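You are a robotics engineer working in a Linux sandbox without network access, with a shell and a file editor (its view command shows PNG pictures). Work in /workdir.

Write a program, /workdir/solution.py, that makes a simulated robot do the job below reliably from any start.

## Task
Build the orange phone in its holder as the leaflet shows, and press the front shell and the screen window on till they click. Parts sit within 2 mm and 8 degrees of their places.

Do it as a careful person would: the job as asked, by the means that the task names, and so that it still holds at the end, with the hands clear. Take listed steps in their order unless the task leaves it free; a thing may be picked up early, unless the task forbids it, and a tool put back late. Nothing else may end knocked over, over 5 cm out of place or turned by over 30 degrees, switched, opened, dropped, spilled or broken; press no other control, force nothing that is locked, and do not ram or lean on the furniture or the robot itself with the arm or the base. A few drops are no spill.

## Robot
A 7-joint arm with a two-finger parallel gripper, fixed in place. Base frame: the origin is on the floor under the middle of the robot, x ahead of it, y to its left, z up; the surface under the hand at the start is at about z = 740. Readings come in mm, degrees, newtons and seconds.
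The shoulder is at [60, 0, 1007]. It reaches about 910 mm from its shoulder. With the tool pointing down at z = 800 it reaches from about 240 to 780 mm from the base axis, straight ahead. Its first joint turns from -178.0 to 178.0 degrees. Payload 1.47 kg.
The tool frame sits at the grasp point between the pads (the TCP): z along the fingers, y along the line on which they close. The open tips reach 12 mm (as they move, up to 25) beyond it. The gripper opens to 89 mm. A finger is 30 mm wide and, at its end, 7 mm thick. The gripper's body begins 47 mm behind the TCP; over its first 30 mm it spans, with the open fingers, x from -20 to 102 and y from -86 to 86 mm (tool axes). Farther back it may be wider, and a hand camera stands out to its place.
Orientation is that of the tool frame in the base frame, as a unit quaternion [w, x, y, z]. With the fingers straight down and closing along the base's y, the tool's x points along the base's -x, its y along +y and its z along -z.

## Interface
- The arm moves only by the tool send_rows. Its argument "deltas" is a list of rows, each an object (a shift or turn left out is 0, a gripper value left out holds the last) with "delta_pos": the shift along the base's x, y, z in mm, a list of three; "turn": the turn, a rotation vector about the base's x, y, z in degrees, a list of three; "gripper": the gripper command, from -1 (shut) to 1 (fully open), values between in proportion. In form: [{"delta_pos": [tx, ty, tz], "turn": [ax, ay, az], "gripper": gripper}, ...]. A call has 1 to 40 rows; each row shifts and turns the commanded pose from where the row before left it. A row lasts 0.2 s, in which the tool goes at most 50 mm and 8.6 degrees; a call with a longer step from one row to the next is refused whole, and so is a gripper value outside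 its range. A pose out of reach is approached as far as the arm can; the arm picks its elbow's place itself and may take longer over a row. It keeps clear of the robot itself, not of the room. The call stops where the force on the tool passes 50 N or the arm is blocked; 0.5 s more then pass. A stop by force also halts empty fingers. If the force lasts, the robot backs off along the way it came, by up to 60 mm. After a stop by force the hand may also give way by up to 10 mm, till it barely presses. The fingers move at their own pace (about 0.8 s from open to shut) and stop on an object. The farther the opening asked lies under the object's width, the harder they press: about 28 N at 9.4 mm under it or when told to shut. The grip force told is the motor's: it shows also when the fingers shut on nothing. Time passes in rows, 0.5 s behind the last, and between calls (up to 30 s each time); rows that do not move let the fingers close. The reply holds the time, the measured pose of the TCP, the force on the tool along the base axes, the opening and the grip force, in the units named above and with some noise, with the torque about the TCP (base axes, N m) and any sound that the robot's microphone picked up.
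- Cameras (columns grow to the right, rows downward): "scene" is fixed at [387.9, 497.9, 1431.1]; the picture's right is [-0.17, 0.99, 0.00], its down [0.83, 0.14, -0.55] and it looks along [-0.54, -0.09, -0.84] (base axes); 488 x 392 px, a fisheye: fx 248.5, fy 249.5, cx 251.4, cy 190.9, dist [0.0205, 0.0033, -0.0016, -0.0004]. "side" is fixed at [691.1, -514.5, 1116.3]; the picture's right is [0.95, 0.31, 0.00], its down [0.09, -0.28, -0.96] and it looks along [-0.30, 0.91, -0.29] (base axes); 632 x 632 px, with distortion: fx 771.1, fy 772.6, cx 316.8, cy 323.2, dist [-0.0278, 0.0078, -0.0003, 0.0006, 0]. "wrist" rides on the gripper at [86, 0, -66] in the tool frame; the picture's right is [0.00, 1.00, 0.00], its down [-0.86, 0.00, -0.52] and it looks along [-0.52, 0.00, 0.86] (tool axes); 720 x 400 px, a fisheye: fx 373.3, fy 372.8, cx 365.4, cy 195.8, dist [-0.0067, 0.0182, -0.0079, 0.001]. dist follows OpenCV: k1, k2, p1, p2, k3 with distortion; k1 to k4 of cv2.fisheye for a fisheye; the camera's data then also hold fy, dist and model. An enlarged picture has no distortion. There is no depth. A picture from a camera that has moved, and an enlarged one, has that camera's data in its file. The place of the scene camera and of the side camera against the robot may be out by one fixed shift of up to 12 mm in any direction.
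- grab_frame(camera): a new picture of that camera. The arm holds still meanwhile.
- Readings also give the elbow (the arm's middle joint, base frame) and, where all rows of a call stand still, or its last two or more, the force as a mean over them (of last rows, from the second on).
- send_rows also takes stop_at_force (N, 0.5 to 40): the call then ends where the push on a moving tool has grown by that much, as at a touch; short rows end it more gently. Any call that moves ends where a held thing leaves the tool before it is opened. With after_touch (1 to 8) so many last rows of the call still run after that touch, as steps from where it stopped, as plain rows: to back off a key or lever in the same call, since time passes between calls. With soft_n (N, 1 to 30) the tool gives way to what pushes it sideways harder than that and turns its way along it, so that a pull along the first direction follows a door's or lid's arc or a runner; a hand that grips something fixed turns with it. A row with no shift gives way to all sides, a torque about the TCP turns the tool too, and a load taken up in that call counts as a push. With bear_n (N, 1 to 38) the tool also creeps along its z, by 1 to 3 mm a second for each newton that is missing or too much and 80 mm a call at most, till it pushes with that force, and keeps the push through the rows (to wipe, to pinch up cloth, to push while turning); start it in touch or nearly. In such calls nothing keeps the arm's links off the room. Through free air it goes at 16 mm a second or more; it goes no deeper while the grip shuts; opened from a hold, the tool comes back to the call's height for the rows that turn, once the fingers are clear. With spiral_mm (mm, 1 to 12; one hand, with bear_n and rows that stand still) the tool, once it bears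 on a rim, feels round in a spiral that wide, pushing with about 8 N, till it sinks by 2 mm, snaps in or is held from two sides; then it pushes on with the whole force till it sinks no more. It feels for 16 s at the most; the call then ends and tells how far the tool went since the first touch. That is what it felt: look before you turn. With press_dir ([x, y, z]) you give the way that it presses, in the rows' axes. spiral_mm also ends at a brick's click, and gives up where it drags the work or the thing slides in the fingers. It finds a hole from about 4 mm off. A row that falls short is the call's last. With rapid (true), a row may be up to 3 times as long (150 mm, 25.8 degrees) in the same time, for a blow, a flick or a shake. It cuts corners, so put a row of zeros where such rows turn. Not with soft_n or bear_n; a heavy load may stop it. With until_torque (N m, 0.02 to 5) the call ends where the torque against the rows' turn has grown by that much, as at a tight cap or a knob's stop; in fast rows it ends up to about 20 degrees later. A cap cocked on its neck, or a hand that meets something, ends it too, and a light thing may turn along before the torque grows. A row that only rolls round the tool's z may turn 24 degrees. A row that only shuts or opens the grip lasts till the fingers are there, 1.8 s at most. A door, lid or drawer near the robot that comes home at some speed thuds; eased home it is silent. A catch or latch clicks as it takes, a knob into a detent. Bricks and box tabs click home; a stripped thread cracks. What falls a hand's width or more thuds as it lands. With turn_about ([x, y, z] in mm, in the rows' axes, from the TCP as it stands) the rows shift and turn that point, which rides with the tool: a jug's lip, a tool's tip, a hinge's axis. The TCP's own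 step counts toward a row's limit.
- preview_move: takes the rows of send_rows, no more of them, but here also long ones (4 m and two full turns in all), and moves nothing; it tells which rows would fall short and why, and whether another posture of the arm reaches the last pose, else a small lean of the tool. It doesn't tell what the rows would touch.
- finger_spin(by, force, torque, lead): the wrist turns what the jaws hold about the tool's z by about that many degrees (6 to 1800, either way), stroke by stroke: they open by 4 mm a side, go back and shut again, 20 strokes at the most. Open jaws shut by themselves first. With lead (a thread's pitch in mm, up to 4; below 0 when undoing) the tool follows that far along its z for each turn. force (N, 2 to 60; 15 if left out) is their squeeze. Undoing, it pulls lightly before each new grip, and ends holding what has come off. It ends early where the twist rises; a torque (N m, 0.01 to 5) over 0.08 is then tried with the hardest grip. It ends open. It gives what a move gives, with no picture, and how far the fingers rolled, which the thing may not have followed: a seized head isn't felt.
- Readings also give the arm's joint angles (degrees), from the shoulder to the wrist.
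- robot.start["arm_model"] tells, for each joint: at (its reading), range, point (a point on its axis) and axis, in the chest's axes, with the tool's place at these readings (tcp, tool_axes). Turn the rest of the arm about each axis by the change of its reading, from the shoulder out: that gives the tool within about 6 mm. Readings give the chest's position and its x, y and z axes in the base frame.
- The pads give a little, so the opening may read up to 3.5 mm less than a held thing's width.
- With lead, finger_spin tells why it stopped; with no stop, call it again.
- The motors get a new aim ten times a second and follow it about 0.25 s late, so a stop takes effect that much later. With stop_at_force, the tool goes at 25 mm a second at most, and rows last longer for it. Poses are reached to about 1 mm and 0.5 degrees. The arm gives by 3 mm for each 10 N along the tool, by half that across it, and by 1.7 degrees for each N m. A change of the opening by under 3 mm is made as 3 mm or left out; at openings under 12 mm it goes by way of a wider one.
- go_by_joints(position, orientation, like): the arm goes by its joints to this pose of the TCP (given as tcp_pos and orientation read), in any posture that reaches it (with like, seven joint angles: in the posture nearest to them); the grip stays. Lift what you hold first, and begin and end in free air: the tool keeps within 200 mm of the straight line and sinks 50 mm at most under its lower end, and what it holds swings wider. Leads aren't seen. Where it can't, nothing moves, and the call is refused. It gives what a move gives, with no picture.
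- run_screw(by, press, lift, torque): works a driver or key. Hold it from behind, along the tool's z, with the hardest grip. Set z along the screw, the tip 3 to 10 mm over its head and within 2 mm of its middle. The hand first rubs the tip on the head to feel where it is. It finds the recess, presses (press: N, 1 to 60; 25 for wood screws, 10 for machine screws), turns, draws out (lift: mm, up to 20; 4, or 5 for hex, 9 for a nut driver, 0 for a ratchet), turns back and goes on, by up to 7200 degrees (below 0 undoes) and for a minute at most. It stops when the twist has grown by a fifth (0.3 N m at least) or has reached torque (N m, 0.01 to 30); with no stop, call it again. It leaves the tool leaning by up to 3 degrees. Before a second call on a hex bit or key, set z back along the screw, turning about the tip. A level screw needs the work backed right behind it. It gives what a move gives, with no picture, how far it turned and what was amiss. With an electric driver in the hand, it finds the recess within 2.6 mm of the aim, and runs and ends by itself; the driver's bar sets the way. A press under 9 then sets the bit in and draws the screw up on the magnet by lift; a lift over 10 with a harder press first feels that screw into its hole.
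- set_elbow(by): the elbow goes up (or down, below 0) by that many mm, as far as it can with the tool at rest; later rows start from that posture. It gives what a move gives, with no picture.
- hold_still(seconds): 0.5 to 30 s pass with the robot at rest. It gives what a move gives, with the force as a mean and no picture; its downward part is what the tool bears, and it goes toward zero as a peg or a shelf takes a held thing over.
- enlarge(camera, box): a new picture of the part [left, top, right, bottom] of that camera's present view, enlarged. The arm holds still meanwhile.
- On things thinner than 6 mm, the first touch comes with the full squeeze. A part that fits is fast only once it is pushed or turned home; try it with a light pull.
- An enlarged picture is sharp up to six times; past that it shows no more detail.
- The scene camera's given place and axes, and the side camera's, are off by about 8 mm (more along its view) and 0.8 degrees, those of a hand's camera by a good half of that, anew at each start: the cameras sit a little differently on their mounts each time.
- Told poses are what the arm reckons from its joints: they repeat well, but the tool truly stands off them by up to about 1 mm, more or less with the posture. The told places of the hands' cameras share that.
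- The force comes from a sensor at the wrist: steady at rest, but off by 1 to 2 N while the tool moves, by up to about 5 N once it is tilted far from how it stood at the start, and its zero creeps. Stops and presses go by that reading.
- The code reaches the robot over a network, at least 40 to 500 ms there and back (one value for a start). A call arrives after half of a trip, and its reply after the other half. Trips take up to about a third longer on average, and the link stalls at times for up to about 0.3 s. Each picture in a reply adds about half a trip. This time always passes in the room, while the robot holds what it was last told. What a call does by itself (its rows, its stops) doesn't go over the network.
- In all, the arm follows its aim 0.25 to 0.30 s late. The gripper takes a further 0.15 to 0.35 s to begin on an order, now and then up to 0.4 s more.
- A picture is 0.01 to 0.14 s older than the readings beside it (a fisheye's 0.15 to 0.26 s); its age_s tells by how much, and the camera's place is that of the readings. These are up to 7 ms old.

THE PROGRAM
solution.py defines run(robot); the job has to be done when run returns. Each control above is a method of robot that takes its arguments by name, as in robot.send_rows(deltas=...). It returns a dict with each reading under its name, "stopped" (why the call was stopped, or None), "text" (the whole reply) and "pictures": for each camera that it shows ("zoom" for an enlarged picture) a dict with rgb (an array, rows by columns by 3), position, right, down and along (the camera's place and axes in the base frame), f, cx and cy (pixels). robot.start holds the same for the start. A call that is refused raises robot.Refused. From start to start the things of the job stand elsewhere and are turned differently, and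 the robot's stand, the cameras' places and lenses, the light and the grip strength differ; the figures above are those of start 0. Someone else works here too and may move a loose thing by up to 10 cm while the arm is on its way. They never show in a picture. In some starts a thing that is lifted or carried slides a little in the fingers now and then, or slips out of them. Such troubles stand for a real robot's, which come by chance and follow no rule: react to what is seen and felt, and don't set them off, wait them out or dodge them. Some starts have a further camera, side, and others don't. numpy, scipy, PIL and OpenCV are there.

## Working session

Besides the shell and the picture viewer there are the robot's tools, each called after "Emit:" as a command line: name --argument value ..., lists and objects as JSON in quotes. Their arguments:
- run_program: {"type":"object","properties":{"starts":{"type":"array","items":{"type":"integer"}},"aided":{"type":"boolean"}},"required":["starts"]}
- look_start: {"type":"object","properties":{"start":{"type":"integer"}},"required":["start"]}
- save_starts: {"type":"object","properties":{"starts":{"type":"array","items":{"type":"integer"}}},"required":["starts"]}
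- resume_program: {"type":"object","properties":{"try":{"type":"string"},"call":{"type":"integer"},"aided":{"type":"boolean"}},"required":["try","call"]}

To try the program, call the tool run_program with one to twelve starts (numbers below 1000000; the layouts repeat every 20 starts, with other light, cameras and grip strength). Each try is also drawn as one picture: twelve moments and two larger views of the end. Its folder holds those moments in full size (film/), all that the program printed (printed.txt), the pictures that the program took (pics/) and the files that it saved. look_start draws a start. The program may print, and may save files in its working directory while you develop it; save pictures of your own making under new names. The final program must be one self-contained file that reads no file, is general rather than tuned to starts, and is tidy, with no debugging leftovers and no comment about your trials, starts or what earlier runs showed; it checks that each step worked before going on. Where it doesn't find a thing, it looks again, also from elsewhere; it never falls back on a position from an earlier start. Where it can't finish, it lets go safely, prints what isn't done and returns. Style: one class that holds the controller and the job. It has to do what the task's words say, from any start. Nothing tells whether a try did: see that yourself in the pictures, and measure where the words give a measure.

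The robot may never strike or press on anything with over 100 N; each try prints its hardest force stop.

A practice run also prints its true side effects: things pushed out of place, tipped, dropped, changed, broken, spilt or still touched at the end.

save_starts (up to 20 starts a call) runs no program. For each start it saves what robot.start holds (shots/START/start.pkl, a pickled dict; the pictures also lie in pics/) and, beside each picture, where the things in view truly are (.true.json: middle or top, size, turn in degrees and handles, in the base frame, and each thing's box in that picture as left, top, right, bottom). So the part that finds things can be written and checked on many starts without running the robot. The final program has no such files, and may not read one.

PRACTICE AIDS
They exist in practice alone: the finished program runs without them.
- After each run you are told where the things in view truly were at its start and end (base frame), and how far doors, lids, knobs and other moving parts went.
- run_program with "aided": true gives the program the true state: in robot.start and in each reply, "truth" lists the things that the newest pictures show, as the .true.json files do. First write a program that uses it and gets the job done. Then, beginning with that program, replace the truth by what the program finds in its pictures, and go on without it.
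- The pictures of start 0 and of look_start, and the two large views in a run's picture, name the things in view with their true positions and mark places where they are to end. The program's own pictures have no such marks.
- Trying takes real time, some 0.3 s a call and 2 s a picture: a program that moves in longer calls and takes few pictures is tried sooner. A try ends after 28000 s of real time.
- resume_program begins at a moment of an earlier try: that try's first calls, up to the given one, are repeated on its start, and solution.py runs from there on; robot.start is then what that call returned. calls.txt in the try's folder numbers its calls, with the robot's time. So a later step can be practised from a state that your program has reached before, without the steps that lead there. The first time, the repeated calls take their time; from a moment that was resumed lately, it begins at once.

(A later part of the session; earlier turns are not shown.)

Emit:
run_program --starts '[1140,1141,1142,1143,1144,1145,1146,1147,1148,1149,1150,1151]'

```text
start 1140: the program ran to its end; ended at 1814 s after 773 calls; force stops 0; side effects: none; picture: runs/033_start1140/film.png
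truly, at the start (base frame, mm): rear housing middle [343.0, 436.0, 752.0], turned -47.0 degrees; phone cell middle [580.0, 249.0, 756.0], turned -44.0 degrees; ringer middle [626.0, 210.0, 756.0], turned -44.0 degrees; vibrator motor middle [491.0, 152.0, 756.0], turned -44.0 degrees; rear camera middle [534.0, 110.0, 756.0], turned -44.0 degrees; torch diode middle [456.0, 117.0, 756.0], turned -44.0 degrees; torch diode middle [499.0, 75.0, 756.0], turned -44.0 degrees; earphone connector middle [574.0, 66.0, 756.0], turned -44.0 degrees; aerial strip middle [547.0, 176.0, 756.0], turned -44.0 degrees; charging connector middle [540.0, 31.0, 756.0], turned -44.0 degrees; mouthpiece capsule middle [421.0, 81.0, 756.0], turned -44.0 degrees; main board middle [648.0, 138.0, 754.0], turned -44.0 degrees; phone screen middle [251.0, 350.0, 755.0], turned -47.0 degrees; earpiece middle [464.0, 39.0, 755.0], turned -44.0 degrees; call key strip middle [261.0, 232.0, 757.0], turned -47.0 degrees; number pad middle [195.0, 297.0, 757.0], turned -47.0 degrees
truly, at the end (base frame, mm): rear housing middle [462.0, 264.0, 756.0], turned -45.0 degrees; phone cell middle [452.0, 255.0, 755.0], turned -45.0 degrees; ringer middle [473.0, 293.0, 755.0], turned -45.0 degrees; vibrator motor middle [492.0, 272.0, 755.0], turned -44.0 degrees; rear camera middle [496.0, 296.0, 755.0], turned -45.0 degrees; torch diode middle [496.0, 315.0, 755.0], turned -45.0 degrees; torch diode middle [512.0, 299.0, 755.0], turned -45.0 degrees; earphone connector middle [482.0, 311.0, 755.0], turned -45.0 degrees; aerial strip middle [428.0, 230.0, 755.0], turned -45.0 degrees; charging connector middle [415.0, 227.0, 755.0], turned -45.0 degrees; mouthpiece capsule middle [427.0, 214.0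, 755.0], turned -44.0 degrees; main board middle [462.0, 264.0, 760.0], turned -45.0 degrees; phone screen middle [480.0, 281.0, 762.0], turned -45.0 degrees; earpiece middle [504.0, 305.0, 762.0], turned -45.0 degrees; call key strip middle [452.0, 254.0, 763.0], turned -45.0 degrees; number pad middle [432.0, 234.0, 763.0], turned -45.0 degrees
LOST cell:2/3R1 LOST earpiec:2/5R3 noswing | fitted 18

start 1141: the program ran to its end; ended at 1405 s after 654 calls; force stops 0; side effects: none; picture: runs/033_start1141/film.png
truly, at the start (base frame, mm): rear housing middle [343.0, 446.0, 752.0], turned -44.0 degrees; phone cell middle [601.0, 242.0, 756.0], turned -47.0 degrees; ringer middle [645.0, 201.0, 756.0], turned -47.0 degrees; vibrator motor middle [508.0, 148.0, 756.0], turned -47.0 degrees; rear camera middle [549.0, 104.0, 756.0], turned -47.0 degrees; torch diode middle [471.0, 114.0, 756.0], turned -47.0 degrees; torch diode middle [513.0, 70.0, 756.0], turned -47.0 degrees; earphone connector middle [587.0, 58.0, 756.0], turned -47.0 degrees; aerial strip middle [565.0, 169.0, 756.0], turned -47.0 degrees; charging connector middle [552.0, 25.0, 756.0], turned -47.0 degrees; mouthpiece capsule middle [435.0, 79.0, 756.0], turned -47.0 degrees; main board middle [664.0, 128.0, 754.0], turned -47.0 degrees; phone screen middle [256.0, 355.0, 755.0], turned -44.0 degrees; earpiece middle [476.0, 36.0, 755.0], turned -47.0 degrees; call key strip middle [271.0, 238.0, 757.0], turned -44.0 degrees; number pad middle [203.0, 300.0, 757.0], turned -44.0 degrees
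truly, at the end (base frame, mm): rear housing middle [463.0, 265.0, 756.0], turned -45.0 degrees; phone cell middle [453.0, 255.0, 755.0], turned -45.0 degrees; ringer middle [474.0, 294.0, 755.0], turned -48.0 degrees; vibrator motor middle [493.0, 272.0, 755.0], turned -44.0 degrees; rear camera middle [497.0, 297.0, 755.0], turned -45.0 degrees; torch diode middle [497.0, 315.0, 755.0], turned -44.0 degrees; torch diode middle [513.0, 300.0, 755.0], turned -45.0 degrees; earphone connector middle [483.0, 312.0, 755.0], turned -45.0 degrees; aerial strip middle [428.0, 230.0, 755.0], turned -45.0 degrees; charging connector middle [415.0, 227.0, 755.0], turned -45.0 degrees; mouthpiece capsule middle [428.0, 215.0, 755.0], turned -47.0 degrees; main board middle [463.0, 265.0, 760.0], turned -45.0 degrees; phone screen middle [480.0, 282.0, 762.0], turned -45.0 degrees; earpiece middle [504.0, 306.0, 762.0], turned -46.0 degrees; call key strip middle [452.0, 254.0, 763.0], turned -45.0 degrees; number pad middle [432.0, 234.0, 763.0], turned -45.0 degrees
window:1/3 | fitted 18

start 1142: the program ran to its end; ended at 1333 s after 654 calls; force stops 0; side effects: none; picture: runs/033_start1142/film.png
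truly, at the start (base frame, mm): rear housing middle [361.0, 400.0, 752.0], turned -30.0 degrees; phone cell middle [623.0, 213.0, 756.0], turned -42.0 degrees; ringer middle [670.0, 176.0, 756.0], turned -42.0 degrees; vibrator motor middle [537.0, 113.0, 756.0], turned -42.0 degrees; rear camera middle [581.0, 73.0, 756.0], turned -42.0 degrees; torch diode middle [503.0, 76.0, 756.0], turned -42.0 degrees; torch diode middle [547.0, 36.0, 756.0], turned -42.0 degrees; earphone connector middle [622.0, 29.0, 756.0], turned -42.0 degrees; aerial strip middle [592.0, 138.0, 756.0], turned -42.0 degrees; charging connector middle [590.0, -6.0, 756.0], turned -42.0 degrees; mouthpiece capsule middle [469.0, 39.0, 756.0], turned -42.0 degrees; main board middle [694.0, 105.0, 754.0], turned -42.0 degrees; phone screen middle [296.0, 307.0, 755.0], turned -41.0 degrees; earpiece middle [513.0, -1.0, 755.0], turned -42.0 degrees; call key strip middle [317.0, 190.0, 757.0], turned -41.0 degrees; number pad middle [245.0, 248.0, 757.0], turned -41.0 degrees
truly, at the end (base frame, mm): rear housing middle [497.0, 229.0, 756.0], turned -45.0 degrees; phone cell middle [487.0, 219.0, 755.0], turned -45.0 degrees; ringer middle [509.0, 257.0, 755.0], turned -43.0 degrees; vibrator motor middle [528.0, 237.0, 755.0], turned -46.0 degrees; rear camera middle [532.0, 261.0, 755.0], turned -45.0 degrees; torch diode middle [547.0, 264.0, 755.0], turned -45.0 degrees; torch diode middle [532.0, 279.0, 755.0], turned -45.0 degrees; earphone connector middle [517.0, 276.0, 755.0], turned -45.0 degrees; aerial strip middle [462.0, 194.0, 755.0], turned -45.0 degrees; charging connector middle [450.0, 191.0, 755.0], turned -45.0 degrees; mouthpiece capsule middle [462.0, 179.0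, 755.0], turned -42.0 degrees; main board middle [497.0, 229.0, 760.0], turned -45.0 degrees; phone screen middle [514.0, 245.0, 762.0], turned -45.0 degrees; earpiece middle [539.0, 270.0, 762.0], turned -45.0 degrees; call key strip middle [487.0, 218.0, 763.0], turned -45.0 degrees; number pad middle [466.0, 198.0, 763.0], turned -45.0 degrees
 | fitted 18

start 1143: the program ran to its end; ended at 1300 s after 643 calls; force stops 0; side effects: none; picture: runs/033_start1143/film.png
truly, at the start (base frame, mm): rear housing middle [519.0, 483.0, 752.0], turned -45.0 degrees; phone cell middle [769.0, 294.0, 756.0], turned -47.0 degrees; ringer middle [813.0, 253.0, 756.0], turned -47.0 degrees; vibrator motor middle [676.0, 200.0, 756.0], turned -47.0 degrees; rear camera middle [717.0, 157.0, 756.0], turned -47.0 degrees; torch diode middle [640.0, 166.0, 756.0], turned -47.0 degrees; torch diode middle [681.0, 122.0, 756.0], turned -47.0 degrees; earphone connector middle [756.0, 110.0, 756.0], turned -47.0 degrees; aerial strip middle [733.0, 221.0, 756.0], turned -47.0 degrees; charging connector middle [721.0, 77.0, 756.0], turned -47.0 degrees; mouthpiece capsule middle [604.0, 131.0, 756.0], turned -47.0 degrees; main board middle [833.0, 180.0, 754.0], turned -47.0 degrees; phone screen middle [430.0, 393.0, 755.0], turned -45.0 degrees; earpiece middle [645.0, 88.0, 755.0], turned -47.0 degrees; call key strip middle [444.0, 276.0, 757.0], turned -45.0 degrees; number pad middle [376.0, 338.0, 757.0], turned -45.0 degrees
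truly, at the end (base frame, mm): rear housing middle [639.0, 300.0, 756.0], turned -45.0 degrees; phone cell middle [629.0, 289.0, 755.0], turned -45.0 degrees; ringer middle [650.0, 328.0, 755.0], turned -46.0 degrees; vibrator motor middle [669.0, 308.0, 755.0], turned -45.0 degrees; rear camera middle [674.0, 331.0, 755.0], turned -45.0 degrees; torch diode middle [689.0, 334.0, 755.0], turned -45.0 degrees; torch diode middle [674.0, 350.0, 755.0], turned -45.0 degrees; earphone connector middle [660.0, 346.0, 755.0], turned -45.0 degrees; aerial strip middle [604.0, 265.0, 755.0], turned -45.0 degrees; charging connector middle [591.0, 262.0, 755.0], turned -45.0 degrees; mouthpiece capsule middle [604.0, 250.0, 755.0], turned -47.0 degrees; main board middle [639.0, 299.0, 760.0], turned -45.0 degrees; phone screen middle [656.0, 316.0, 762.0], turned -45.0 degrees; earpiece middle [681.0, 340.0, 762.0], turned -45.0 degrees; call key strip middle [628.0, 289.0, 763.0], turned -45.0 degrees; number pad middle [608.0, 269.0, 763.0], turned -45.0 degrees
 | fitted 18

start 1144: the program ran to its end; ended at 1332 s after 652 calls; force stops 0; side effects: none; picture: runs/033_start1144/film.png
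truly, at the start (base frame, mm): rear housing middle [514.0, 128.0, 752.0], turned -92.0 degrees; phone cell middle [538.0, -200.0, 756.0], turned -85.0 degrees; ringer middle [548.0, -259.0, 756.0], turned -85.0 degrees; vibrator motor middle [407.0, -216.0, 756.0], turned -85.0 degrees; rear camera middle [413.0, -275.0, 756.0], turned -85.0 degrees; torch diode middle [357.0, -220.0, 756.0], turned -85.0 degrees; torch diode middle [363.0, -280.0, 756.0], turned -85.0 degrees; earphone connector middle [414.0, -335.0, 756.0], turned -85.0 degrees; aerial strip middle [465.0, -235.0, 756.0], turned -85.0 degrees; charging connector middle [366.0, -340.0, 756.0], turned -85.0 degrees; mouthpiece capsule middle [308.0, -224.0, 756.0], turned -85.0 degrees; main board middle [518.0, -328.0, 754.0], turned -85.0 degrees; phone screen middle [388.0, 132.0, 755.0], turned -92.0 degrees; earpiece middle [313.0, -284.0, 755.0], turned -85.0 degrees; call key strip middle [311.0, 43.0, 757.0], turned -92.0 degrees; number pad middle [311.0, 135.0, 757.0], turned -92.0 degrees
truly, at the end (base frame, mm): rear housing middle [464.0, -90.0, 756.0], turned -90.0 degrees; phone cell middle [450.0, -90.0, 755.0], turned -90.0 degrees; ringer middle [492.0, -78.0, 755.0], turned -86.0 degrees; vibrator motor middle [491.0, -106.0, 755.0], turned -90.0 degrees; rear camera middle [511.0, -92.0, 755.0], turned -90.0 degrees; torch diode middle [524.0, -101.0, 755.0], turned -90.0 degrees; torch diode middle [524.0, -79.0, 755.0], turned -90.0 degrees; earphone connector middle [511.0, -71.0, 755.0], turned -90.0 degrees; aerial strip middle [415.0, -90.0, 755.0], turned -90.0 degrees; charging connector middle [403.0, -83.0, 755.0], turned -90.0 degrees; mouthpiece capsule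 middle [404.0, -101.0, 755.0], turned -82.0 degrees; main board middle [464.0, -90.0, 760.0], turned -90.0 degrees; phone screen middle [488.0, -90.0, 762.0], turned -90.0 degrees; earpiece middle [522.0, -90.0, 762.0], turned -90.0 degrees; call key strip middle [449.0, -90.0, 763.0], turned -90.0 degrees; number pad middle [420.0, -90.0, 763.0], turned -90.0 degrees
noswing noswing noswing noswing noswing noswing noswing noswing | fitted 18

start 1145: the program ran to its end; ended at 1400 s after 664 calls; force stops 0; side effects: none; picture: runs/033_start1145/film.png
truly, at the start (base frame, mm): rear housing middle [516.0, 71.0, 752.0], turned -92.0 degrees; phone cell middle [535.0, -254.0, 756.0], turned -91.0 degrees; ringer middle [538.0, -314.0, 756.0], turned -91.0 degrees; vibrator motor middle [403.0, -257.0, 756.0], turned -91.0 degrees; rear camera middle [402.0, -317.0, 756.0], turned -91.0 degrees; torch diode middle [353.0, -256.0, 756.0], turned -91.0 degrees; torch diode middle [352.0, -316.0, 756.0], turned -91.0 degrees; earphone connector middle [398.0, -377.0, 756.0], turned -91.0 degrees; aerial strip middle [459.0, -281.0, 756.0], turned -91.0 degrees; charging connector middle [350.0, -376.0, 756.0], turned -91.0 degrees; mouthpiece capsule middle [303.0, -256.0, 756.0], turned -91.0 degrees; main board middle [502.0, -380.0, 754.0], turned -91.0 degrees; phone screen middle [390.0, 76.0, 755.0], turned -92.0 degrees; earpiece middle [302.0, -316.0, 755.0], turned -91.0 degrees; call key strip middle [312.0, -13.0, 757.0], turned -92.0 degrees; number pad middle [313.0, 80.0, 757.0], turned -92.0 degrees
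truly, at the end (base frame, mm): rear housing middle [464.0, -140.0, 756.0], turned -90.0 degrees; phone cell middle [450.0, -140.0, 755.0], turned -90.0 degrees; ringer middle [492.0, -128.0, 755.0], turned -91.0 degrees; vibrator motor middle [491.0, -156.0, 755.0], turned -89.0 degrees; rear camera middle [511.0, -142.0, 755.0], turned -90.0 degrees; torch diode middle [524.0, -129.0, 755.0], turned -90.0 degrees; torch diode middle [524.0, -151.0, 755.0], turned -90.0 degrees; earphone connector middle [511.0, -120.0, 755.0], turned -90.0 degrees; aerial strip middle [415.0, -139.0, 755.0], turned -90.0 degrees; charging connector middle [403.0, -133.0, 755.0], turned -90.0 degrees; mouthpiece capsule middle [404.0, -151.0, 755.0], turned -91.0 degrees; main board middle [464.0, -140.0, 760.0], turned -90.0 degrees; phone screen middle [488.0, -140.0, 762.0], turned -90.0 degrees; earpiece middle [522.0, -140.0, 762.0], turned -89.0 degrees; call key strip middle [450.0, -140.0, 763.0], turned -90.0 degrees; number pad middle [421.0, -140.0, 763.0], turned -90.0 degrees
noswing noswing noswing noswing noswing noswing noswing noswing noswing noswing noswing noswing noswing noswing noswing noswing noswing | fitted 18

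start 1146: the program ran to its end; ended at 1623 s after 728 calls; force stops 0; side effects: none; picture: runs/033_start1146/film.png
truly, at the start (base frame, mm): rear housing middle [513.0, 36.0, 752.0], turned -88.0 degrees; phone cell middle [547.0, -281.0, 756.0], turned -91.0 degrees; ringer middle [551.0, -341.0, 756.0], turned -91.0 degrees; vibrator motor middle [415.0, -283.0, 756.0], turned -91.0 degrees; rear camera middle [415.0, -343.0, 756.0], turned -91.0 degrees; torch diode middle [365.0, -283.0, 756.0], turned -91.0 degrees; torch diode middle [365.0, -343.0, 756.0], turned -91.0 degrees; earphone connector middle [410.0, -403.0, 756.0], turned -91.0 degrees; aerial strip middle [471.0, -308.0, 756.0], turned -91.0 degrees; charging connector middle [362.0, -403.0, 756.0], turned -91.0 degrees; mouthpiece capsule middle [315.0, -282.0, 756.0], turned -91.0 degrees; main board middle [514.0, -406.0, 754.0], turned -91.0 degrees; phone screen middle [387.0, 31.0, 755.0], turned -88.0 degrees; earpiece middle [315.0, -342.0, 755.0], turned -91.0 degrees; call key strip middle [317.0, -64.0, 757.0], turned -88.0 degrees; number pad middle [310.0, 28.0, 757.0], turned -88.0 degrees
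truly, at the end (base frame, mm): rear housing middle [464.0, -190.0, 756.0], turned -90.0 degrees; phone cell middle [450.0, -190.0, 755.0], turned -90.0 degrees; ringer middle [492.0, -178.0, 755.0], turned -90.0 degrees; vibrator motor middle [491.0, -206.0, 755.0], turned -90.0 degrees; rear camera middle [511.0, -192.0, 755.0], turned -90.0 degrees; torch diode middle [524.0, -201.0, 755.0], turned -90.0 degrees; torch diode middle [524.0, -179.0, 755.0], turned -90.0 degrees; earphone connector middle [512.0, -171.0, 755.0], turned -90.0 degrees; aerial strip middle [415.0, -190.0, 755.0], turned -90.0 degrees; charging connector middle [404.0, -183.0, 755.0], turned -90.0 degrees; mouthpiece capsule middle [403.0, -201.0, 755.0], turned -91.0 degrees; main board middle [464.0, -190.0, 760.0], turned -90.0 degrees; phone screen middle [488.0, -191.0, 762.0], turned -90.0 degrees; earpiece middle [522.0, -190.0, 762.0], turned -90.0 degrees; call key strip middle [449.0, -190.0, 763.0], turned -90.0 degrees; number pad middle [420.0, -190.0, 763.0], turned -90.0 degrees
LOST noswing cell:2/3R1 noswing noswing noswing noswing noswing noswing noswing noswing noswing window:1/4 | fitted 18

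start 1147: the program ran to its end; ended at 1524 s after 653 calls; force stops 0; side effects: none; picture: runs/033_start1147/film.png
truly, at the start (base frame, mm): rear housing middle [519.0, 396.0, 752.0], turned -44.0 degrees; phone cell middle [773.0, 204.0, 756.0], turned -47.0 degrees; ringer middle [817.0, 162.0, 756.0], turned -47.0 degrees; vibrator motor middle [679.0, 111.0, 756.0], turned -47.0 degrees; rear camera middle [719.0, 67.0, 756.0], turned -47.0 degrees; torch diode middle [642.0, 77.0, 756.0], turned -47.0 degrees; torch diode middle [682.0, 33.0, 756.0], turned -47.0 degrees; earphone connector middle [757.0, 20.0, 756.0], turned -47.0 degrees; aerial strip middle [736.0, 131.0, 756.0], turned -47.0 degrees; charging connector middle [722.0, -12.0, 756.0], turned -47.0 degrees; mouthpiece capsule middle [605.0, 43.0, 756.0], turned -47.0 degrees; main board middle [835.0, 89.0, 754.0], turned -47.0 degrees; phone screen middle [431.0, 305.0, 755.0], turned -44.0 degrees; earpiece middle [646.0, -1.0, 755.0], turned -47.0 degrees; call key strip middle [446.0, 188.0, 757.0], turned -44.0 degrees; number pad middle [378.0, 250.0, 757.0], turned -44.0 degrees
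truly, at the end (base frame, mm): rear housing middle [639.0, 229.0, 756.0], turned -45.0 degrees; phone cell middle [629.0, 220.0, 755.0], turned -45.0 degrees; ringer middle [650.0, 257.0, 755.0], turned -48.0 degrees; vibrator motor middle [670.0, 237.0, 755.0], turned -45.0 degrees; rear camera middle [673.0, 261.0, 755.0], turned -45.0 degrees; torch diode middle [674.0, 279.0, 755.0], turned -45.0 degrees; torch diode middle [689.0, 264.0, 755.0], turned -45.0 degrees; earphone connector middle [659.0, 276.0, 755.0], turned -45.0 degrees; aerial strip middle [604.0, 195.0, 755.0], turned -45.0 degrees; charging connector middle [592.0, 191.0, 755.0], turned -45.0 degrees; mouthpiece capsule middle [604.0, 179.0, 755.0], turned -48.0 degrees; main board middle [639.0, 229.0, 760.0], turned -45.0 degrees; phone screen middle [656.0, 246.0, 762.0], turned -45.0 degrees; earpiece middle [680.0, 271.0, 762.0], turned -45.0 degrees; call key strip middle [629.0, 219.0, 763.0], turned -45.0 degrees; number pad middle [608.0, 199.0, 763.0], turned -45.0 degrees
 | fitted 18

start 1148: the program ran to its end; ended at 2253 s after 1010 calls; force stops 0; side effects: none; picture: runs/033_start1148/film.png
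truly, at the start (base frame, mm): rear housing middle [506.0, 114.0, 752.0], turned -89.0 degrees; phone cell middle [556.0, -191.0, 756.0], turned -90.0 degrees; ringer middle [560.0, -251.0, 756.0], turned -90.0 degrees; vibrator motor middle [424.0, -195.0, 756.0], turned -90.0 degrees; rear camera middle [424.0, -255.0, 756.0], turned -90.0 degrees; torch diode middle [374.0, -195.0, 756.0], turned -90.0 degrees; torch diode middle [374.0, -255.0, 756.0], turned -90.0 degrees; earphone connector middle [420.0, -315.0, 756.0], turned -90.0 degrees; aerial strip middle [480.0, -219.0, 756.0], turned -90.0 degrees; charging connector middle [372.0, -315.0, 756.0], turned -90.0 degrees; mouthpiece capsule middle [324.0, -195.0, 756.0], turned -90.0 degrees; main board middle [524.0, -317.0, 754.0], turned -90.0 degrees; phone screen middle [380.0, 112.0, 755.0], turned -89.0 degrees; earpiece middle [324.0, -255.0, 755.0], turned -90.0 degrees; call key strip middle [308.0, 19.0, 757.0], turned -89.0 degrees; number pad middle [303.0, 111.0, 757.0], turned -89.0 degrees
truly, at the end (base frame, mm): rear housing middle [464.0, -90.0, 756.0], turned -90.0 degrees; phone cell middle [450.0, -90.0, 755.0], turned -90.0 degrees; ringer middle [493.0, -77.0, 755.0], turned -98.0 degrees; vibrator motor middle [492.0, -105.0, 755.0], turned -90.0 degrees; rear camera middle [512.0, -91.0, 755.0], turned -90.0 degrees; torch diode middle [524.0, -101.0, 755.0], turned -90.0 degrees; torch diode middle [525.0, -78.0, 755.0], turned -90.0 degrees; earphone connector middle [512.0, -70.0, 755.0], turned -90.0 degrees; aerial strip middle [415.0, -90.0, 755.0], turned -90.0 degrees; charging connector middle [404.0, -83.0, 755.0], turned -90.0 degrees; mouthpiece capsule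 middle [404.0, -100.0, 755.0], turned -78.0 degrees; main board middle [465.0, -90.0, 760.0], turned -90.0 degrees; phone screen middle [488.0, -90.0, 762.0], turned -90.0 degrees; earpiece middle [442.0, -53.0, 752.0], turned -20.0 degrees; call key strip middle [450.0, -90.0, 763.0], turned -90.0 degrees; number pad middle [421.0, -90.0, 763.0], turned -90.0 degrees
noswing noswing noswing noswing noswing noswing noswing noswing noswing noswing noswing noswing noswing noswing noswing noswing noswing noswing noswing noswing noswing drag noswing noswing drag noswing FAIL earpiec:0/0R6 | fitted 15

start 1149: the program ran to its end; ended at 1350 s after 655 calls; force stops 0; side effects: none; picture: runs/033_start1149/film.png
truly, at the start (base frame, mm): rear housing middle [421.0, 448.0, 752.0], turned -47.0 degrees; phone cell middle [648.0, 251.0, 756.0], turned -44.0 degrees; ringer middle [694.0, 212.0, 756.0], turned -44.0 degrees; vibrator motor middle [560.0, 153.0, 756.0], turned -44.0 degrees; rear camera middle [603.0, 112.0, 756.0], turned -44.0 degrees; torch diode middle [525.0, 117.0, 756.0], turned -44.0 degrees; torch diode middle [568.0, 76.0, 756.0], turned -44.0 degrees; earphone connector middle [643.0, 67.0, 756.0], turned -44.0 degrees; aerial strip middle [616.0, 177.0, 756.0], turned -44.0 degrees; charging connector middle [610.0, 32.0, 756.0], turned -44.0 degrees; mouthpiece capsule middle [490.0, 81.0, 756.0], turned -44.0 degrees; main board middle [717.0, 140.0, 754.0], turned -44.0 degrees; phone screen middle [329.0, 361.0, 755.0], turned -47.0 degrees; earpiece middle [533.0, 40.0, 755.0], turned -44.0 degrees; call key strip middle [339.0, 244.0, 757.0], turned -47.0 degrees; number pad middle [273.0, 308.0, 757.0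], turned -47.0 degrees
truly, at the end (base frame, mm): rear housing middle [533.0, 264.0, 756.0], turned -45.0 degrees; phone cell middle [523.0, 254.0, 755.0], turned -45.0 degrees; ringer middle [544.0, 292.0, 755.0], turned -45.0 degrees; vibrator motor middle [563.0, 272.0, 755.0], turned -45.0 degrees; rear camera middle [568.0, 296.0, 755.0], turned -45.0 degrees; torch diode middle [583.0, 298.0, 755.0], turned -45.0 degrees; torch diode middle [567.0, 314.0, 755.0], turned -45.0 degrees; earphone connector middle [553.0, 311.0, 755.0], turned -45.0 degrees; aerial strip middle [499.0, 229.0, 755.0], turned -45.0 degrees; charging connector middle [486.0, 226.0, 755.0], turned -45.0 degrees; mouthpiece capsule middle [498.0, 213.0, 755.0], turned -13.0 degrees; main board middle [533.0, 264.0, 760.0], turned -45.0 degrees; phone screen middle [550.0, 281.0, 762.0], turned -45.0 degrees; earpiece middle [574.0, 305.0, 762.0], turned -45.0 degrees; call key strip middle [523.0, 253.0, 763.0], turned -45.0 degrees; number pad middle [502.0, 233.0, 763.0], turned -45.0 degrees
LOST call ke:1/0 | fitted 18

start 1150: the program ran to its end; ended at 1297 s after 661 calls; force stops 0; side effects: none; picture: runs/033_start1150/film.png
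truly, at the start (base frame, mm): rear housing middle [524.0, 483.0, 752.0], turned -47.0 degrees; phone cell middle [782.0, 282.0, 756.0], turned -45.0 degrees; ringer middle [827.0, 243.0, 756.0], turned -45.0 degrees; vibrator motor middle [691.0, 187.0, 756.0], turned -45.0 degrees; rear camera middle [734.0, 144.0, 756.0], turned -45.0 degrees; torch diode middle [656.0, 151.0, 756.0], turned -45.0 degrees; torch diode middle [698.0, 109.0, 756.0], turned -45.0 degrees; earphone connector middle [773.0, 99.0, 756.0], turned -45.0 degrees; aerial strip middle [748.0, 209.0, 756.0], turned -45.0 degrees; charging connector middle [739.0, 65.0, 756.0], turned -45.0 degrees; mouthpiece capsule middle [620.0, 116.0, 756.0], turned -45.0 degrees; main board middle [848.0, 171.0, 754.0], turned -45.0 degrees; phone screen middle [431.0, 397.0, 755.0], turned -47.0 degrees; earpiece middle [663.0, 74.0, 755.0], turned -45.0 degrees; call key strip middle [439.0, 279.0, 757.0], turned -47.0 degrees; number pad middle [375.0, 345.0, 757.0], turned -47.0 degrees
truly, at the end (base frame, mm): rear housing middle [639.0, 300.0, 756.0], turned -45.0 degrees; phone cell middle [629.0, 290.0, 755.0], turned -45.0 degrees; ringer middle [650.0, 328.0, 755.0], turned -47.0 degrees; vibrator motor middle [669.0, 307.0, 755.0], turned -46.0 degrees; rear camera middle [674.0, 332.0, 755.0], turned -45.0 degrees; torch diode middle [674.0, 350.0, 755.0], turned -45.0 degrees; torch diode middle [689.0, 334.0, 755.0], turned -47.0 degrees; earphone connector middle [659.0, 347.0, 755.0], turned -46.0 degrees; aerial strip middle [605.0, 265.0, 755.0], turned -45.0 degrees; charging connector middle [591.0, 262.0, 755.0], turned -45.0 degrees; mouthpiece capsule middle [604.0, 249.0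, 755.0], turned -42.0 degrees; main board middle [639.0, 300.0, 760.0], turned -45.0 degrees; phone screen middle [657.0, 317.0, 762.0], turned -45.0 degrees; earpiece middle [681.0, 341.0, 762.0], turned -45.0 degrees; call key strip middle [629.0, 289.0, 763.0], turned -45.0 degrees; number pad middle [608.0, 269.0, 763.0], turned -45.0 degrees
window:1/5 | fitted 18

start 1151: the program ran to its end; ended at 1337 s after 640 calls; force stops 0; side effects: none; picture: runs/033_start1151/film.png
truly, at the start (base frame, mm): rear housing middle [384.0, 409.0, 752.0], turned -46.0 degrees; phone cell middle [629.0, 217.0, 756.0], turned -42.0 degrees; ringer middle [676.0, 180.0, 756.0], turned -42.0 degrees; vibrator motor middle [543.0, 117.0, 756.0], turned -42.0 degrees; rear camera middle [588.0, 77.0, 756.0], turned -42.0 degrees; torch diode middle [510.0, 80.0, 756.0], turned -42.0 degrees; torch diode middle [554.0, 40.0, 756.0], turned -42.0 degrees; earphone connector middle [629.0, 33.0, 756.0], turned -42.0 degrees; aerial strip middle [599.0, 142.0, 756.0], turned -42.0 degrees; charging connector middle [597.0, -2.0, 756.0], turned -42.0 degrees; mouthpiece capsule middle [476.0, 43.0, 756.0], turned -42.0 degrees; main board middle [701.0, 109.0, 754.0], turned -42.0 degrees; phone screen middle [294.0, 321.0, 755.0], turned -46.0 degrees; earpiece middle [520.0, 3.0, 755.0], turned -42.0 degrees; call key strip middle [305.0, 203.0, 757.0], turned -46.0 degrees; number pad middle [239.0, 267.0, 757.0], turned -46.0 degrees
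truly, at the end (base frame, mm): rear housing middle [497.0, 229.0, 756.0], turned -45.0 degrees; phone cell middle [487.0, 219.0, 755.0], turned -46.0 degrees; ringer middle [509.0, 258.0, 755.0], turned -45.0 degrees; vibrator motor middle [528.0, 237.0, 755.0], turned -45.0 degrees; rear camera middle [532.0, 261.0, 755.0], turned -45.0 degrees; torch diode middle [548.0, 263.0, 755.0], turned -45.0 degrees; torch diode middle [532.0, 279.0, 755.0], turned -45.0 degrees; earphone connector middle [517.0, 276.0, 755.0], turned -45.0 degrees; aerial strip middle [463.0, 194.0, 755.0], turned -45.0 degrees; charging connector middle [450.0, 191.0, 755.0], turned -45.0 degrees; mouthpiece capsule middle [463.0, 179.0, 755.0], turned -41.0 degrees; main board middle [497.0, 229.0, 760.0], turned -45.0 degrees; phone screen middle [515.0, 247.0, 762.0], turned -45.0 degrees; earpiece middle [539.0, 271.0, 762.0], turned -45.0 degrees; call key strip middle [487.0, 219.0, 763.0], turned -45.0 degrees; number pad middle [466.0, 199.0, 763.0], turned -45.0 degrees
 | fitted 18
```

```bash
cd /workdir && cat rl.sh; awk '/ASSEMBLE earpiece/{f=1} f' runs/033_start1148/log.txt | grep -v "^      [0-9]* send\|state\|NOSW" | cut -c1-150 | head -120
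```

```text
#!/bin/bash
# recovery lines of a run
grep -v "^      \|state\|fit#\|cand \|^INSPECT\|^RELEASE\|^PICK\|^INSERT\|^CHECK" runs/$1/log.txt | awk '/TRUE/{t=$0; next} {if(t!="" && ($0 ~ /recognise|inspect/)){print t}; t=""; print}' | sed -n "/${2:-TOSS\|RECOVER}/,\$p" | sed 's/\.[0-9][0-9]\]/]/g; s/\(\.[0-9]\)[0-9]/\1/g' | cut -c1-170
ASSEMBLE earpiece
INSPECT earpiece
   fit#159 earpiece f=0.92 d=[0.41 0.58 -0.00] [0.00 0.00 0.09] at [165.52 -139.93 2.56] [0.00 0.00 0.06]
      493 go_b t=1000.0 p=[326.3, -204.9, 854.9] F=[-1.3, 0.2, -1.2] o=88.8 [75, 48, -119, 162, 79, 60, -101]  
   fit#160 earpiece f=0.90 d=[-0.04 -0.18 -0.00] [0.00 0.00 -0.18] at [165.49 -140.12 2.56] [0.00 0.00 -0.12]
   inspect [165.49 -140.05 2.63][0.00 0.00 -0.12]
PICK earpiece
   touch True tip -4.18 proud -17.67
   fit#161 earpiece f=0.89 d=[0.01 0.02 -0.00] [0.00 -0.00 -0.01] at [165.49 -140.03 2.81] [0.00 0.00 -0.14]
   pick True low 0.95 lean 25 dz 0
INSERT earpiece
   fit#162 earpiece f=0.76 d=[0.16 0.51 0.00] [0.00 0.00 0.00] at [165.93 -139.51 18.04] [0.07 -0.18 -0.24]
   fit#163 earpiece f=1.00 d=[-0.04 0.01 0.00] [-0.00 0.00 0.00] at [0.45 57.89 18.37] [0.05 -0.20 -0.23]
   fit#164 holder f=0.00 d=[0.00 -0.00 0.00] [0.00 0.00 -0.00] at [0.00 -0.00 0.00] [0.00 0.00 -0.00]
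   touch False part-seat [0.32 -0.01 0.62] [0.36 0.04 -0.30]
   insert True
RELEASE earpiece
CHECK earpiece
   fit#165 holder f=1.00 d=[-0.14 0.10 0.17] [0.00 0.00 -0.02] at [-0.14 0.10 0.17] [0.00 0.00 -0.02]
   fit#166 contacts f=0.00 d=[0.00 -0.00 0.00] [0.00 -0.00 -0.00] at [-0.37 0.22 8.40] [0.00 0.00 -0.37]
   fit#167 earpiece f=1.00 d=[0.06 0.07 -0.00] [0.00 0.00 -0.09] at [0.06 58.79 9.50] [0.00 0.00 -0.46]
   touch True tip 13.01 proud -0.49
   check True
=> earpiece True off [0.06 0.07] picks 1 touches 1 t=1052 real 61
ASSEMBLE screen
INSPECT screen
   fit#168 screen f=0.00 d=[-0.00 -0.25 0.00] [0.00 0.00 -0.04] at [-201.87 -85.21 2.41] [0.00 0.00 0.79]
   fit#169 screen f=0.69 d=[0.41 -0.63 1.10] [0.00 0.00 0.02] at [-201.45 -85.84 3.51] [0.00 0.00 0.82]
   fit#170 screen f=0.69 d=[-0.19 0.18 -0.28] [0.26 -0.04 -0.05] at [-201.64 -85.66 3.23] [0.26 -0.03 0.77]
      527 go_b t=1067.3 p=[374.5, 62.3, 872.4] F=[0.7, 0.3, -0.1] o=88.8 [113, 46, -108, 143, 43, 74, 153]  
   fit#171 screen f=0.96 d=[-0.55 -0.19 -0.00] [-0.00 0.00 0.05] at [-202.00 -86.04 3.51] [0.00 0.00 0.87]
   fit#172 screen f=0.96 d=[0.01 0.22 -0.30] [-0.00 0.00 -0.06] at [-201.99 -85.82 3.21] [0.00 0.00 0.81]
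   fit#173 screen f=0.90 d=[0.01 0.12 -0.27] [0.11 0.19 -0.05] at [-202.00 -85.92 3.24] [0.11 0.19 0.82]
   inspect [-202.01 -85.53 2.78][0.00 0.00 0.87]
PICK screen
   touch True tip -4.17 proud -17.67
   fit#174 screen f=0.62 d=[0.03 -0.07 0.00] [0.00 0.00 -0.10] at [-201.98 -85.60 2.83] [0.01 0.00 0.76]
   pick True low 1.88 lean 10 dz 0
INSERT screen
   fit#175 screen f=0.48 d=[-0.09 0.26 0.00] [0.00 0.00 -0.21] at [-202.36 -85.78 17.85] [-0.02 0.22 0.58]
   fit#176 screen f=0.84 d=[-0.07 -0.43 0.72] [0.26 1.97 0.32] at [-202.42 -86.21 18.56] [0.24 2.19 0.90]
   fit#177 screen f=0.44 d=[0.00 -0.03 0.00] [0.00 -0.00 0.00] at [0.10 24.37 17.45] [-0.16 -0.04 -0.40]
   fit#178 screen f=0.76 d=[-0.05 -0.39 0.72] [0.57 1.98 0.34] at [0.05 23.98 18.17] [0.42 1.94 -0.06]
   fit#179 holder f=1.00 d=[0.15 -1.29 -0.51] [0.00 0.00 -0.01] at [0.15 -1.29 -0.51] [0.00 0.00 -0.01]
   fit#180 contacts f=0.98 d=[-0.06 -0.13 -0.00] [0.00 0.00 0.08] at [-0.43 0.10 8.40] [0.00 0.00 -0.29]
   touch True part-seat [0.45 0.36 0.25] [0.01 -0.14 -0.20]
   insert True
RELEASE screen
CHECK screen
   fit#181 holder f=1.00 d=[-0.08 1.07 0.11] [-0.00 0.00 -0.00] at [-0.08 1.07 0.11] [-0.00 0.00 -0.00]
   fit#182 contacts f=1.00 d=[0.21 0.46 -0.00] [-0.00 0.00 0.17] at [-0.22 0.55 8.40] [-0.00 0.00 -0.12]
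   fit#183 screen f=1.00 d=[0.30 0.32 0.00] [-0.00 0.00 0.03] at [0.14 24.87 9.50] [-0.00 0.00 -0.09]
   touch True tip 13.18 proud -0.32
   check True
=> screen True off [0.30 0.32] picks 1 touches 1 t=1124 real 77
ASSEMBLE number pad
      555 go_b t=1129.3 p=[488.0, -88.9, 921.7] F=[0.0, 0.1, -0.4] o=0.0 [77, 39, -99, 125, 42, 68, -44]  
INSPECT number pad
      559 go_b t=1140.1 p=[399.4, 9.9, 937.5] F=[1.6, 0.0, 0.2] o=88.8 [79, 41, -93, 116, 28, 100, 151]  
   fit#184 number pad f=0.62 d=[0.10 0.05 -0.00] [0.00 0.00 0.34] at [-200.83 -161.82 2.80] [0.00 0.00 0.77]
   fit#185 number pad f=0.73 d=[-0.19 0.26 -0.68] [-0.00 -0.00 0.03] at [-201.02 -161.56 2.12] [0.00 0.00 0.80]
   fit#186 number pad f=0.74 d=[0.01 -0.01 -0.01] [-0.14 -0.09 -0.00] at [-201.02 -161.58 2.11] [-0.14 -0.09 0.79]
   fit#187 number pad f=0.72 d=[0.29 -0.17 0.00] [-0.00 0.00 -0.02] at [-200.73 -161.73 2.12] [0.00 0.00 0.78]
   fit#188 number pad f=0.76 d=[-0.00 -0.04 0.11] [-0.00 0.00 0.00] at [-200.73 -161.77 2.23] [0.00 0.00 0.78]
   fit#189 number pad f=0.77 d=[-0.01 -0.07 0.13] [-0.14 0.04 0.01] at [-200.74 -161.79 2.25] [-0.14 0.04 0.79]
   inspect [-200.73 -161.85 2.52][0.00 0.00 0.78]
PICK number pad
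   touch True tip -3.91 proud -20.49
   fit#190 number pad f=0.65 d=[-0.01 -0.30 -0.00] [-0.00 0.00 0.03] at [-200.75 -162.15 3.09] [0.00 0.00 0.81]
   pick True low 3.41 lean 20 dz 0
INSERT number pad
   fit#191 number pad f=0.00 d=[-0.44 0.12 -0.00] [-0.00 0.00 -0.32] at [-201.68 -161.46 17.80] [-0.06 -0.03 0.75]
   fit#192 number pad f=0.71 d=[0.49 0.52 -0.88] [0.33 0.05 0.02] at [-201.19 -160.93 16.93] [0.28 0.02 0.77]
   fit#193 number pad f=0.63 d=[0.12 0.13 -0.00] [-0.00 -0.00 -0.33] at [-1.03 -44.03 17.97] [-0.18 -0.10 -0.72]
   fit#194 number pad f=0.68 d=[-0.03 0.46 -0.81] [0.25 -0.07 -0.03] at [-1.05 -43.57 17.16] [0.07 -0.17 -0.74]
   fit#195 holder f=1.00 d=[0.16 -1.02 0.34] [0.00 0.00 0.01] at [0.16 -1.02 0.34] [0.00 0.00 0.01]
   fit#196 contacts f=1.00 d=[0.03 -0.34 -0.00] [0.00 0.00 0.00] at [-0.18 0.21 8.40] [0.00 0.00 -0.11]
   touch True part-seat [-0.25 -0.09 -0.26] [-0.11 -0.11 -0.16]
   insert True
RELEASE number pad
CHECK number pad
   fit#197 holder f=1.00 d=[0.22 0.72 -0.45] [-0.00 -0.00 -0.02] at [0.22 0.72 -0.45] [-0.00 -0.00 -0.02]
   fit#198 contacts f=1.00 d=[-0.04 0.29 -0.00] [0.00 -0.00 0.02] at [-0.23 0.50 8.40] [0.00 -0.00 -0.10]
   fit#199 number pad f=0.75 d=[-0.39 -0.07 -0.00] [0.00 0.00 -0.00] at [-0.69 -43.06 9.50] [0.00 0.00 -0.10]
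   touch True tip 16.78 proud 0.20
   check True
=> number pad True off [-0.39 -0.07] picks 1 touches 1 t=1198 real 67
ASSEMBLE call keys
      587 go_b t=1201.9 p=[420.8, -89.5, 926.6] F=[0.0, 0.1, -0.2] o=0.0 [91, 45, -115, 138, 43, 71, -49]  
INSPECT call keys
   fit#200 call keys f=0.69 d=[-0.26 0.43 -0.00] [0.00 -0.00 0.43] at [-109.53 -156.89 2.91] [0.00 0.00 0.82]
      593 go_b t=1216.3 p=[303.7, -30.8, 877.7] F=[1.0, -0.1, 0.0] o=88.8 [104, 49, -115, 148, 34, 82, 139]  
   fit#201 call keys f=0.74 d=[0.28 -0.23 -0.00] [0.00 0.00 -0.03] at [-109.25 -157.11 2.91] [0.00 0.00 0.79]
   inspect [-109.25 -157.22 3.29][0.00 0.00 0.79]
PICK call keys
   touch True tip -3.71 proud -20.50
   fit#202 call keys f=0.66 d=[-0.01 -0.03 -0.00] [0.00 0.00 0.01] at [-109.26 -157.25 3.28] [0.00 0.00 0.80]
   pick True low 3.42 lean 20 dz 0
INSERT call keys
   fit#203 call keys f=0.63 d=[-0.14 0.21 -0.00] [0.00 0.00 -0.00] at [-109.75 -156.76 21.35] [-0.07 -0.02 0.88]
   fit#204 call keys f=0.50 d=[-0.02 0.02 -0.00] [0.00 0.00 -0.00] at [-0.24 -14.23 21.15] [-0.17 -0.25 -0.14]
   fit#205 holder f=1.00 d=[-0.47 -0.79 0.38] [0.00 0.00 0.01] at [-0.47 -0.79 0.38] [0.00 0.00 0.01]
   fit#206 contacts f=0.00 d=[0.00 -0.00 0.00] [-0.00 0.00 0.00] at [-0.23 0.50 8.40] [0.00 0.00 -0.10]
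   touch False part-seat [0.60 -0.06 0.28] [-0.47 0.07 -0.09]
   insert True
RELEASE call keys
CHECK call keys
   fit#207 holder f=1.00 d=[0.48 0.71 -0.32] [-0.00 -0.00 -0.03] at [0.48 0.71 -0.32] [-0.00 -0.00 -0.03]
   fit#208 contacts f=0.00 d=[0.00 0.00 0.00] [-0.00 -0.00 -0.00] at [-0.23 0.50 8.40] [0.00 0.00 -0.10]
   fit#209 call keys f=0.60 d=[0.52 -0.15 -0.00] [-0.00 -0.00 -0.21] at [0.27 -14.15 9.50] [-0.00 -0.00 -0.31]
   touch True tip 16.80 proud 0.01
   check True
=> call keys True off [0.52 -0.15] picks 1 touches 1 t=1284 real 68
REVIEW
      629 go_b t=1287.6 p=[449.9, -90.7, 920.5] F=[0.2, 0.2, -0.5] o=0.0 [84, 42, -108, 133, 43, 69, -47]  
   fit#210 earpiece f=0.03 d=[-1.10 -0.72 0.00] [0.00 -0.00 0.39] at [-1.23 58.28 9.50] [0.00 -0.00 0.30]
CHECK earpiece
   fit#211 holder f=1.00 d=[-0.23 0.43 0.65] [0.00 -0.00 0.04] at [-0.23 0.43 0.65] [0.00 -0.00 0.04]
   fit#212 contacts f=0.00 d=[-0.00 0.00 0.00] [-0.00 -0.00 -0.00] at [-0.23 0.50 8.40] [-0.00 0.00 -0.10]
   fit#213 earpiece f=0.13 d=[-0.14 0.76 0.00] [0.00 0.00 0.38] at [-0.27 59.76 9.50] [0.00 0.00 0.29]
```

```bash
cd /workdir && grep -B2 -A2 NOSWING runs/033_start1145/log.txt | cut -c1-220 | head -40; grep -c REFUSED runs/033*/log.txt | grep -v ":0"
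```

```text
      21 send t=50.5 p=[437.4, -139.3, 801.7] F=[-0.2, 0.0, 0.4] o=0.0   
      22 send t=51.9 p=[436.5, -139.8, 866.3] F=[-0.6, -0.4, 0.2] o=0.0   
   NOSWING [4.1, -15.7, -27.0, 159.9, 12.7, 11.4, -35.2]
   NOSWING [4.1, -15.7, -27.0, 159.9, 12.7, 11.4, -35.2]
      23 send t=60.6 p=[394.7, 22.2, 944.2] F=[-0.1, 0.4, 0.8] o=88.8 [-99, -47, 83, 116, 31, 104, 148]  
      25 send t=62.0 p=[394.7, 21.7, 1011.2] F=[0.4, 0.2, 1.2] o=88.8   
--
   state 100
      101 send t=243.8 p=[450.8, -140.1, 860.4] F=[0.6, 0.0, 0.2] o=0.0   
   NOSWING [16.1, -12.7, -33.9, 158.9, 38.6, 4.0, -56.9]
   NOSWING [16.1, -12.7, -33.9, 158.9, 38.6, 4.0, -56.9]
      102 send t=248.0 p=[406.8, -203.6, 945.5] F=[-0.4, -0.1, 0.8] o=88.8 [-13, -29, -24, 156, 15, 25, -48]  
INSPECT motor
      104 send t=249.1 p=[406.8, -203.6, 945.5] F=[-0.5, -0.2, 0.6] o=88.8   
   NOSWING [-12.6, -28.9, -23.7, 156.5, 14.9, 25.4, -48.2]
      105 go_b t=252.8 p=[456.7, -137.6, 1101.6] F=[0.1, -0.3, 0.1] o=88.8 [108, 46, -142, 134, 42, 60, -32]  
      106 send t=256.9 p=[404.8, -207.4, 805.5] F=[0.0, -0.2, 0.4] o=88.8 [109, 0, -137, 153, 68, 12, -92]  
--
INSPECT left diode
      238 send t=513.2 p=[398.8, -189.8, 945.8] F=[-0.3, 0.1, 0.3] o=88.8   
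   NOSWING [-9.3, -33.3, -26.9, 159.0, 6.7, 26.0, -41.0]
   NOSWING [-9.3, -33.3, -26.9, 159.0, 6.7, 26.0, -41.0]
      239 send t=518.2 p=[403.1, -257.0, 803.5] F=[0.3, 1.2, 0.1] o=88.8 [-128, -28, 104, 150, -5, 12, 75]  
   fit#87 left diode f=0.93 d=[0.20 -0.13 -0.00] [0.00 -0.00 -0.14] at [117.00 -111.09 2.86] [-0.00 -0.00 -0.52]
--
INSPECT mouthpiece
      307 send t=662.3 p=[312.8, -199.4, 1088.5] F=[-0.4, 0.1, 0.2] o=88.8   
   NOSWING [-158.4, 78.9, 140.2, 143.3, -40.2, 76.1, -1.8]
      308 go_b t=664.7 p=[456.3, -138.1, 1102.0] F=[-0.2, 0.0, 0.4] o=88.8 [-146, 46, 142, 134, -42, 60, 32]  
      309 send t=669.8 p=[353.4, -258.0, 803.8] F=[0.1, 1.4, 0.6] o=88.8 [-144, 2, 106, 152, -62, 25, 108]  
--
   state 342
      343 send t=735.1 p=[404.8, -150.7, 1043.7] F=[-0.1, 0.1, 0.4] o=0.0   
   NOSWING [-137.5, 74.6, 131.3, 145.0, -56.0, 69.7, 17.7]
      344 go_b t=736.6 p=[457.2, -138.0, 1102.1] F=[-0.1, 0.1, 0.6] o=0.0 [-145, 46, 142, 134, -42, 60, 32]  
      345 send t=741.3 p=[336.8, -251.4, 945.3] F=[0.1, 0.2, 0.3] o=88.8 [-162, 75, 113, 153, -59, 56, -8]  
INSPECT charging connector
      347 send t=743.2 p=[337.1, -251.1, 1071.3] F=[0.4, 0.1, 0.5] o=88.8   
   NOSWING [-156.5, 72.5, 130.9, 138.5, -43.3, 70.3, -7.5]
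      348 go_b t=745.0 p=[457.4, -137.0, 1102.0] F=[0.0, 0.1, 0.5] o=88.8 [-147, 46, 142, 134, -41, 59, 31]  
```

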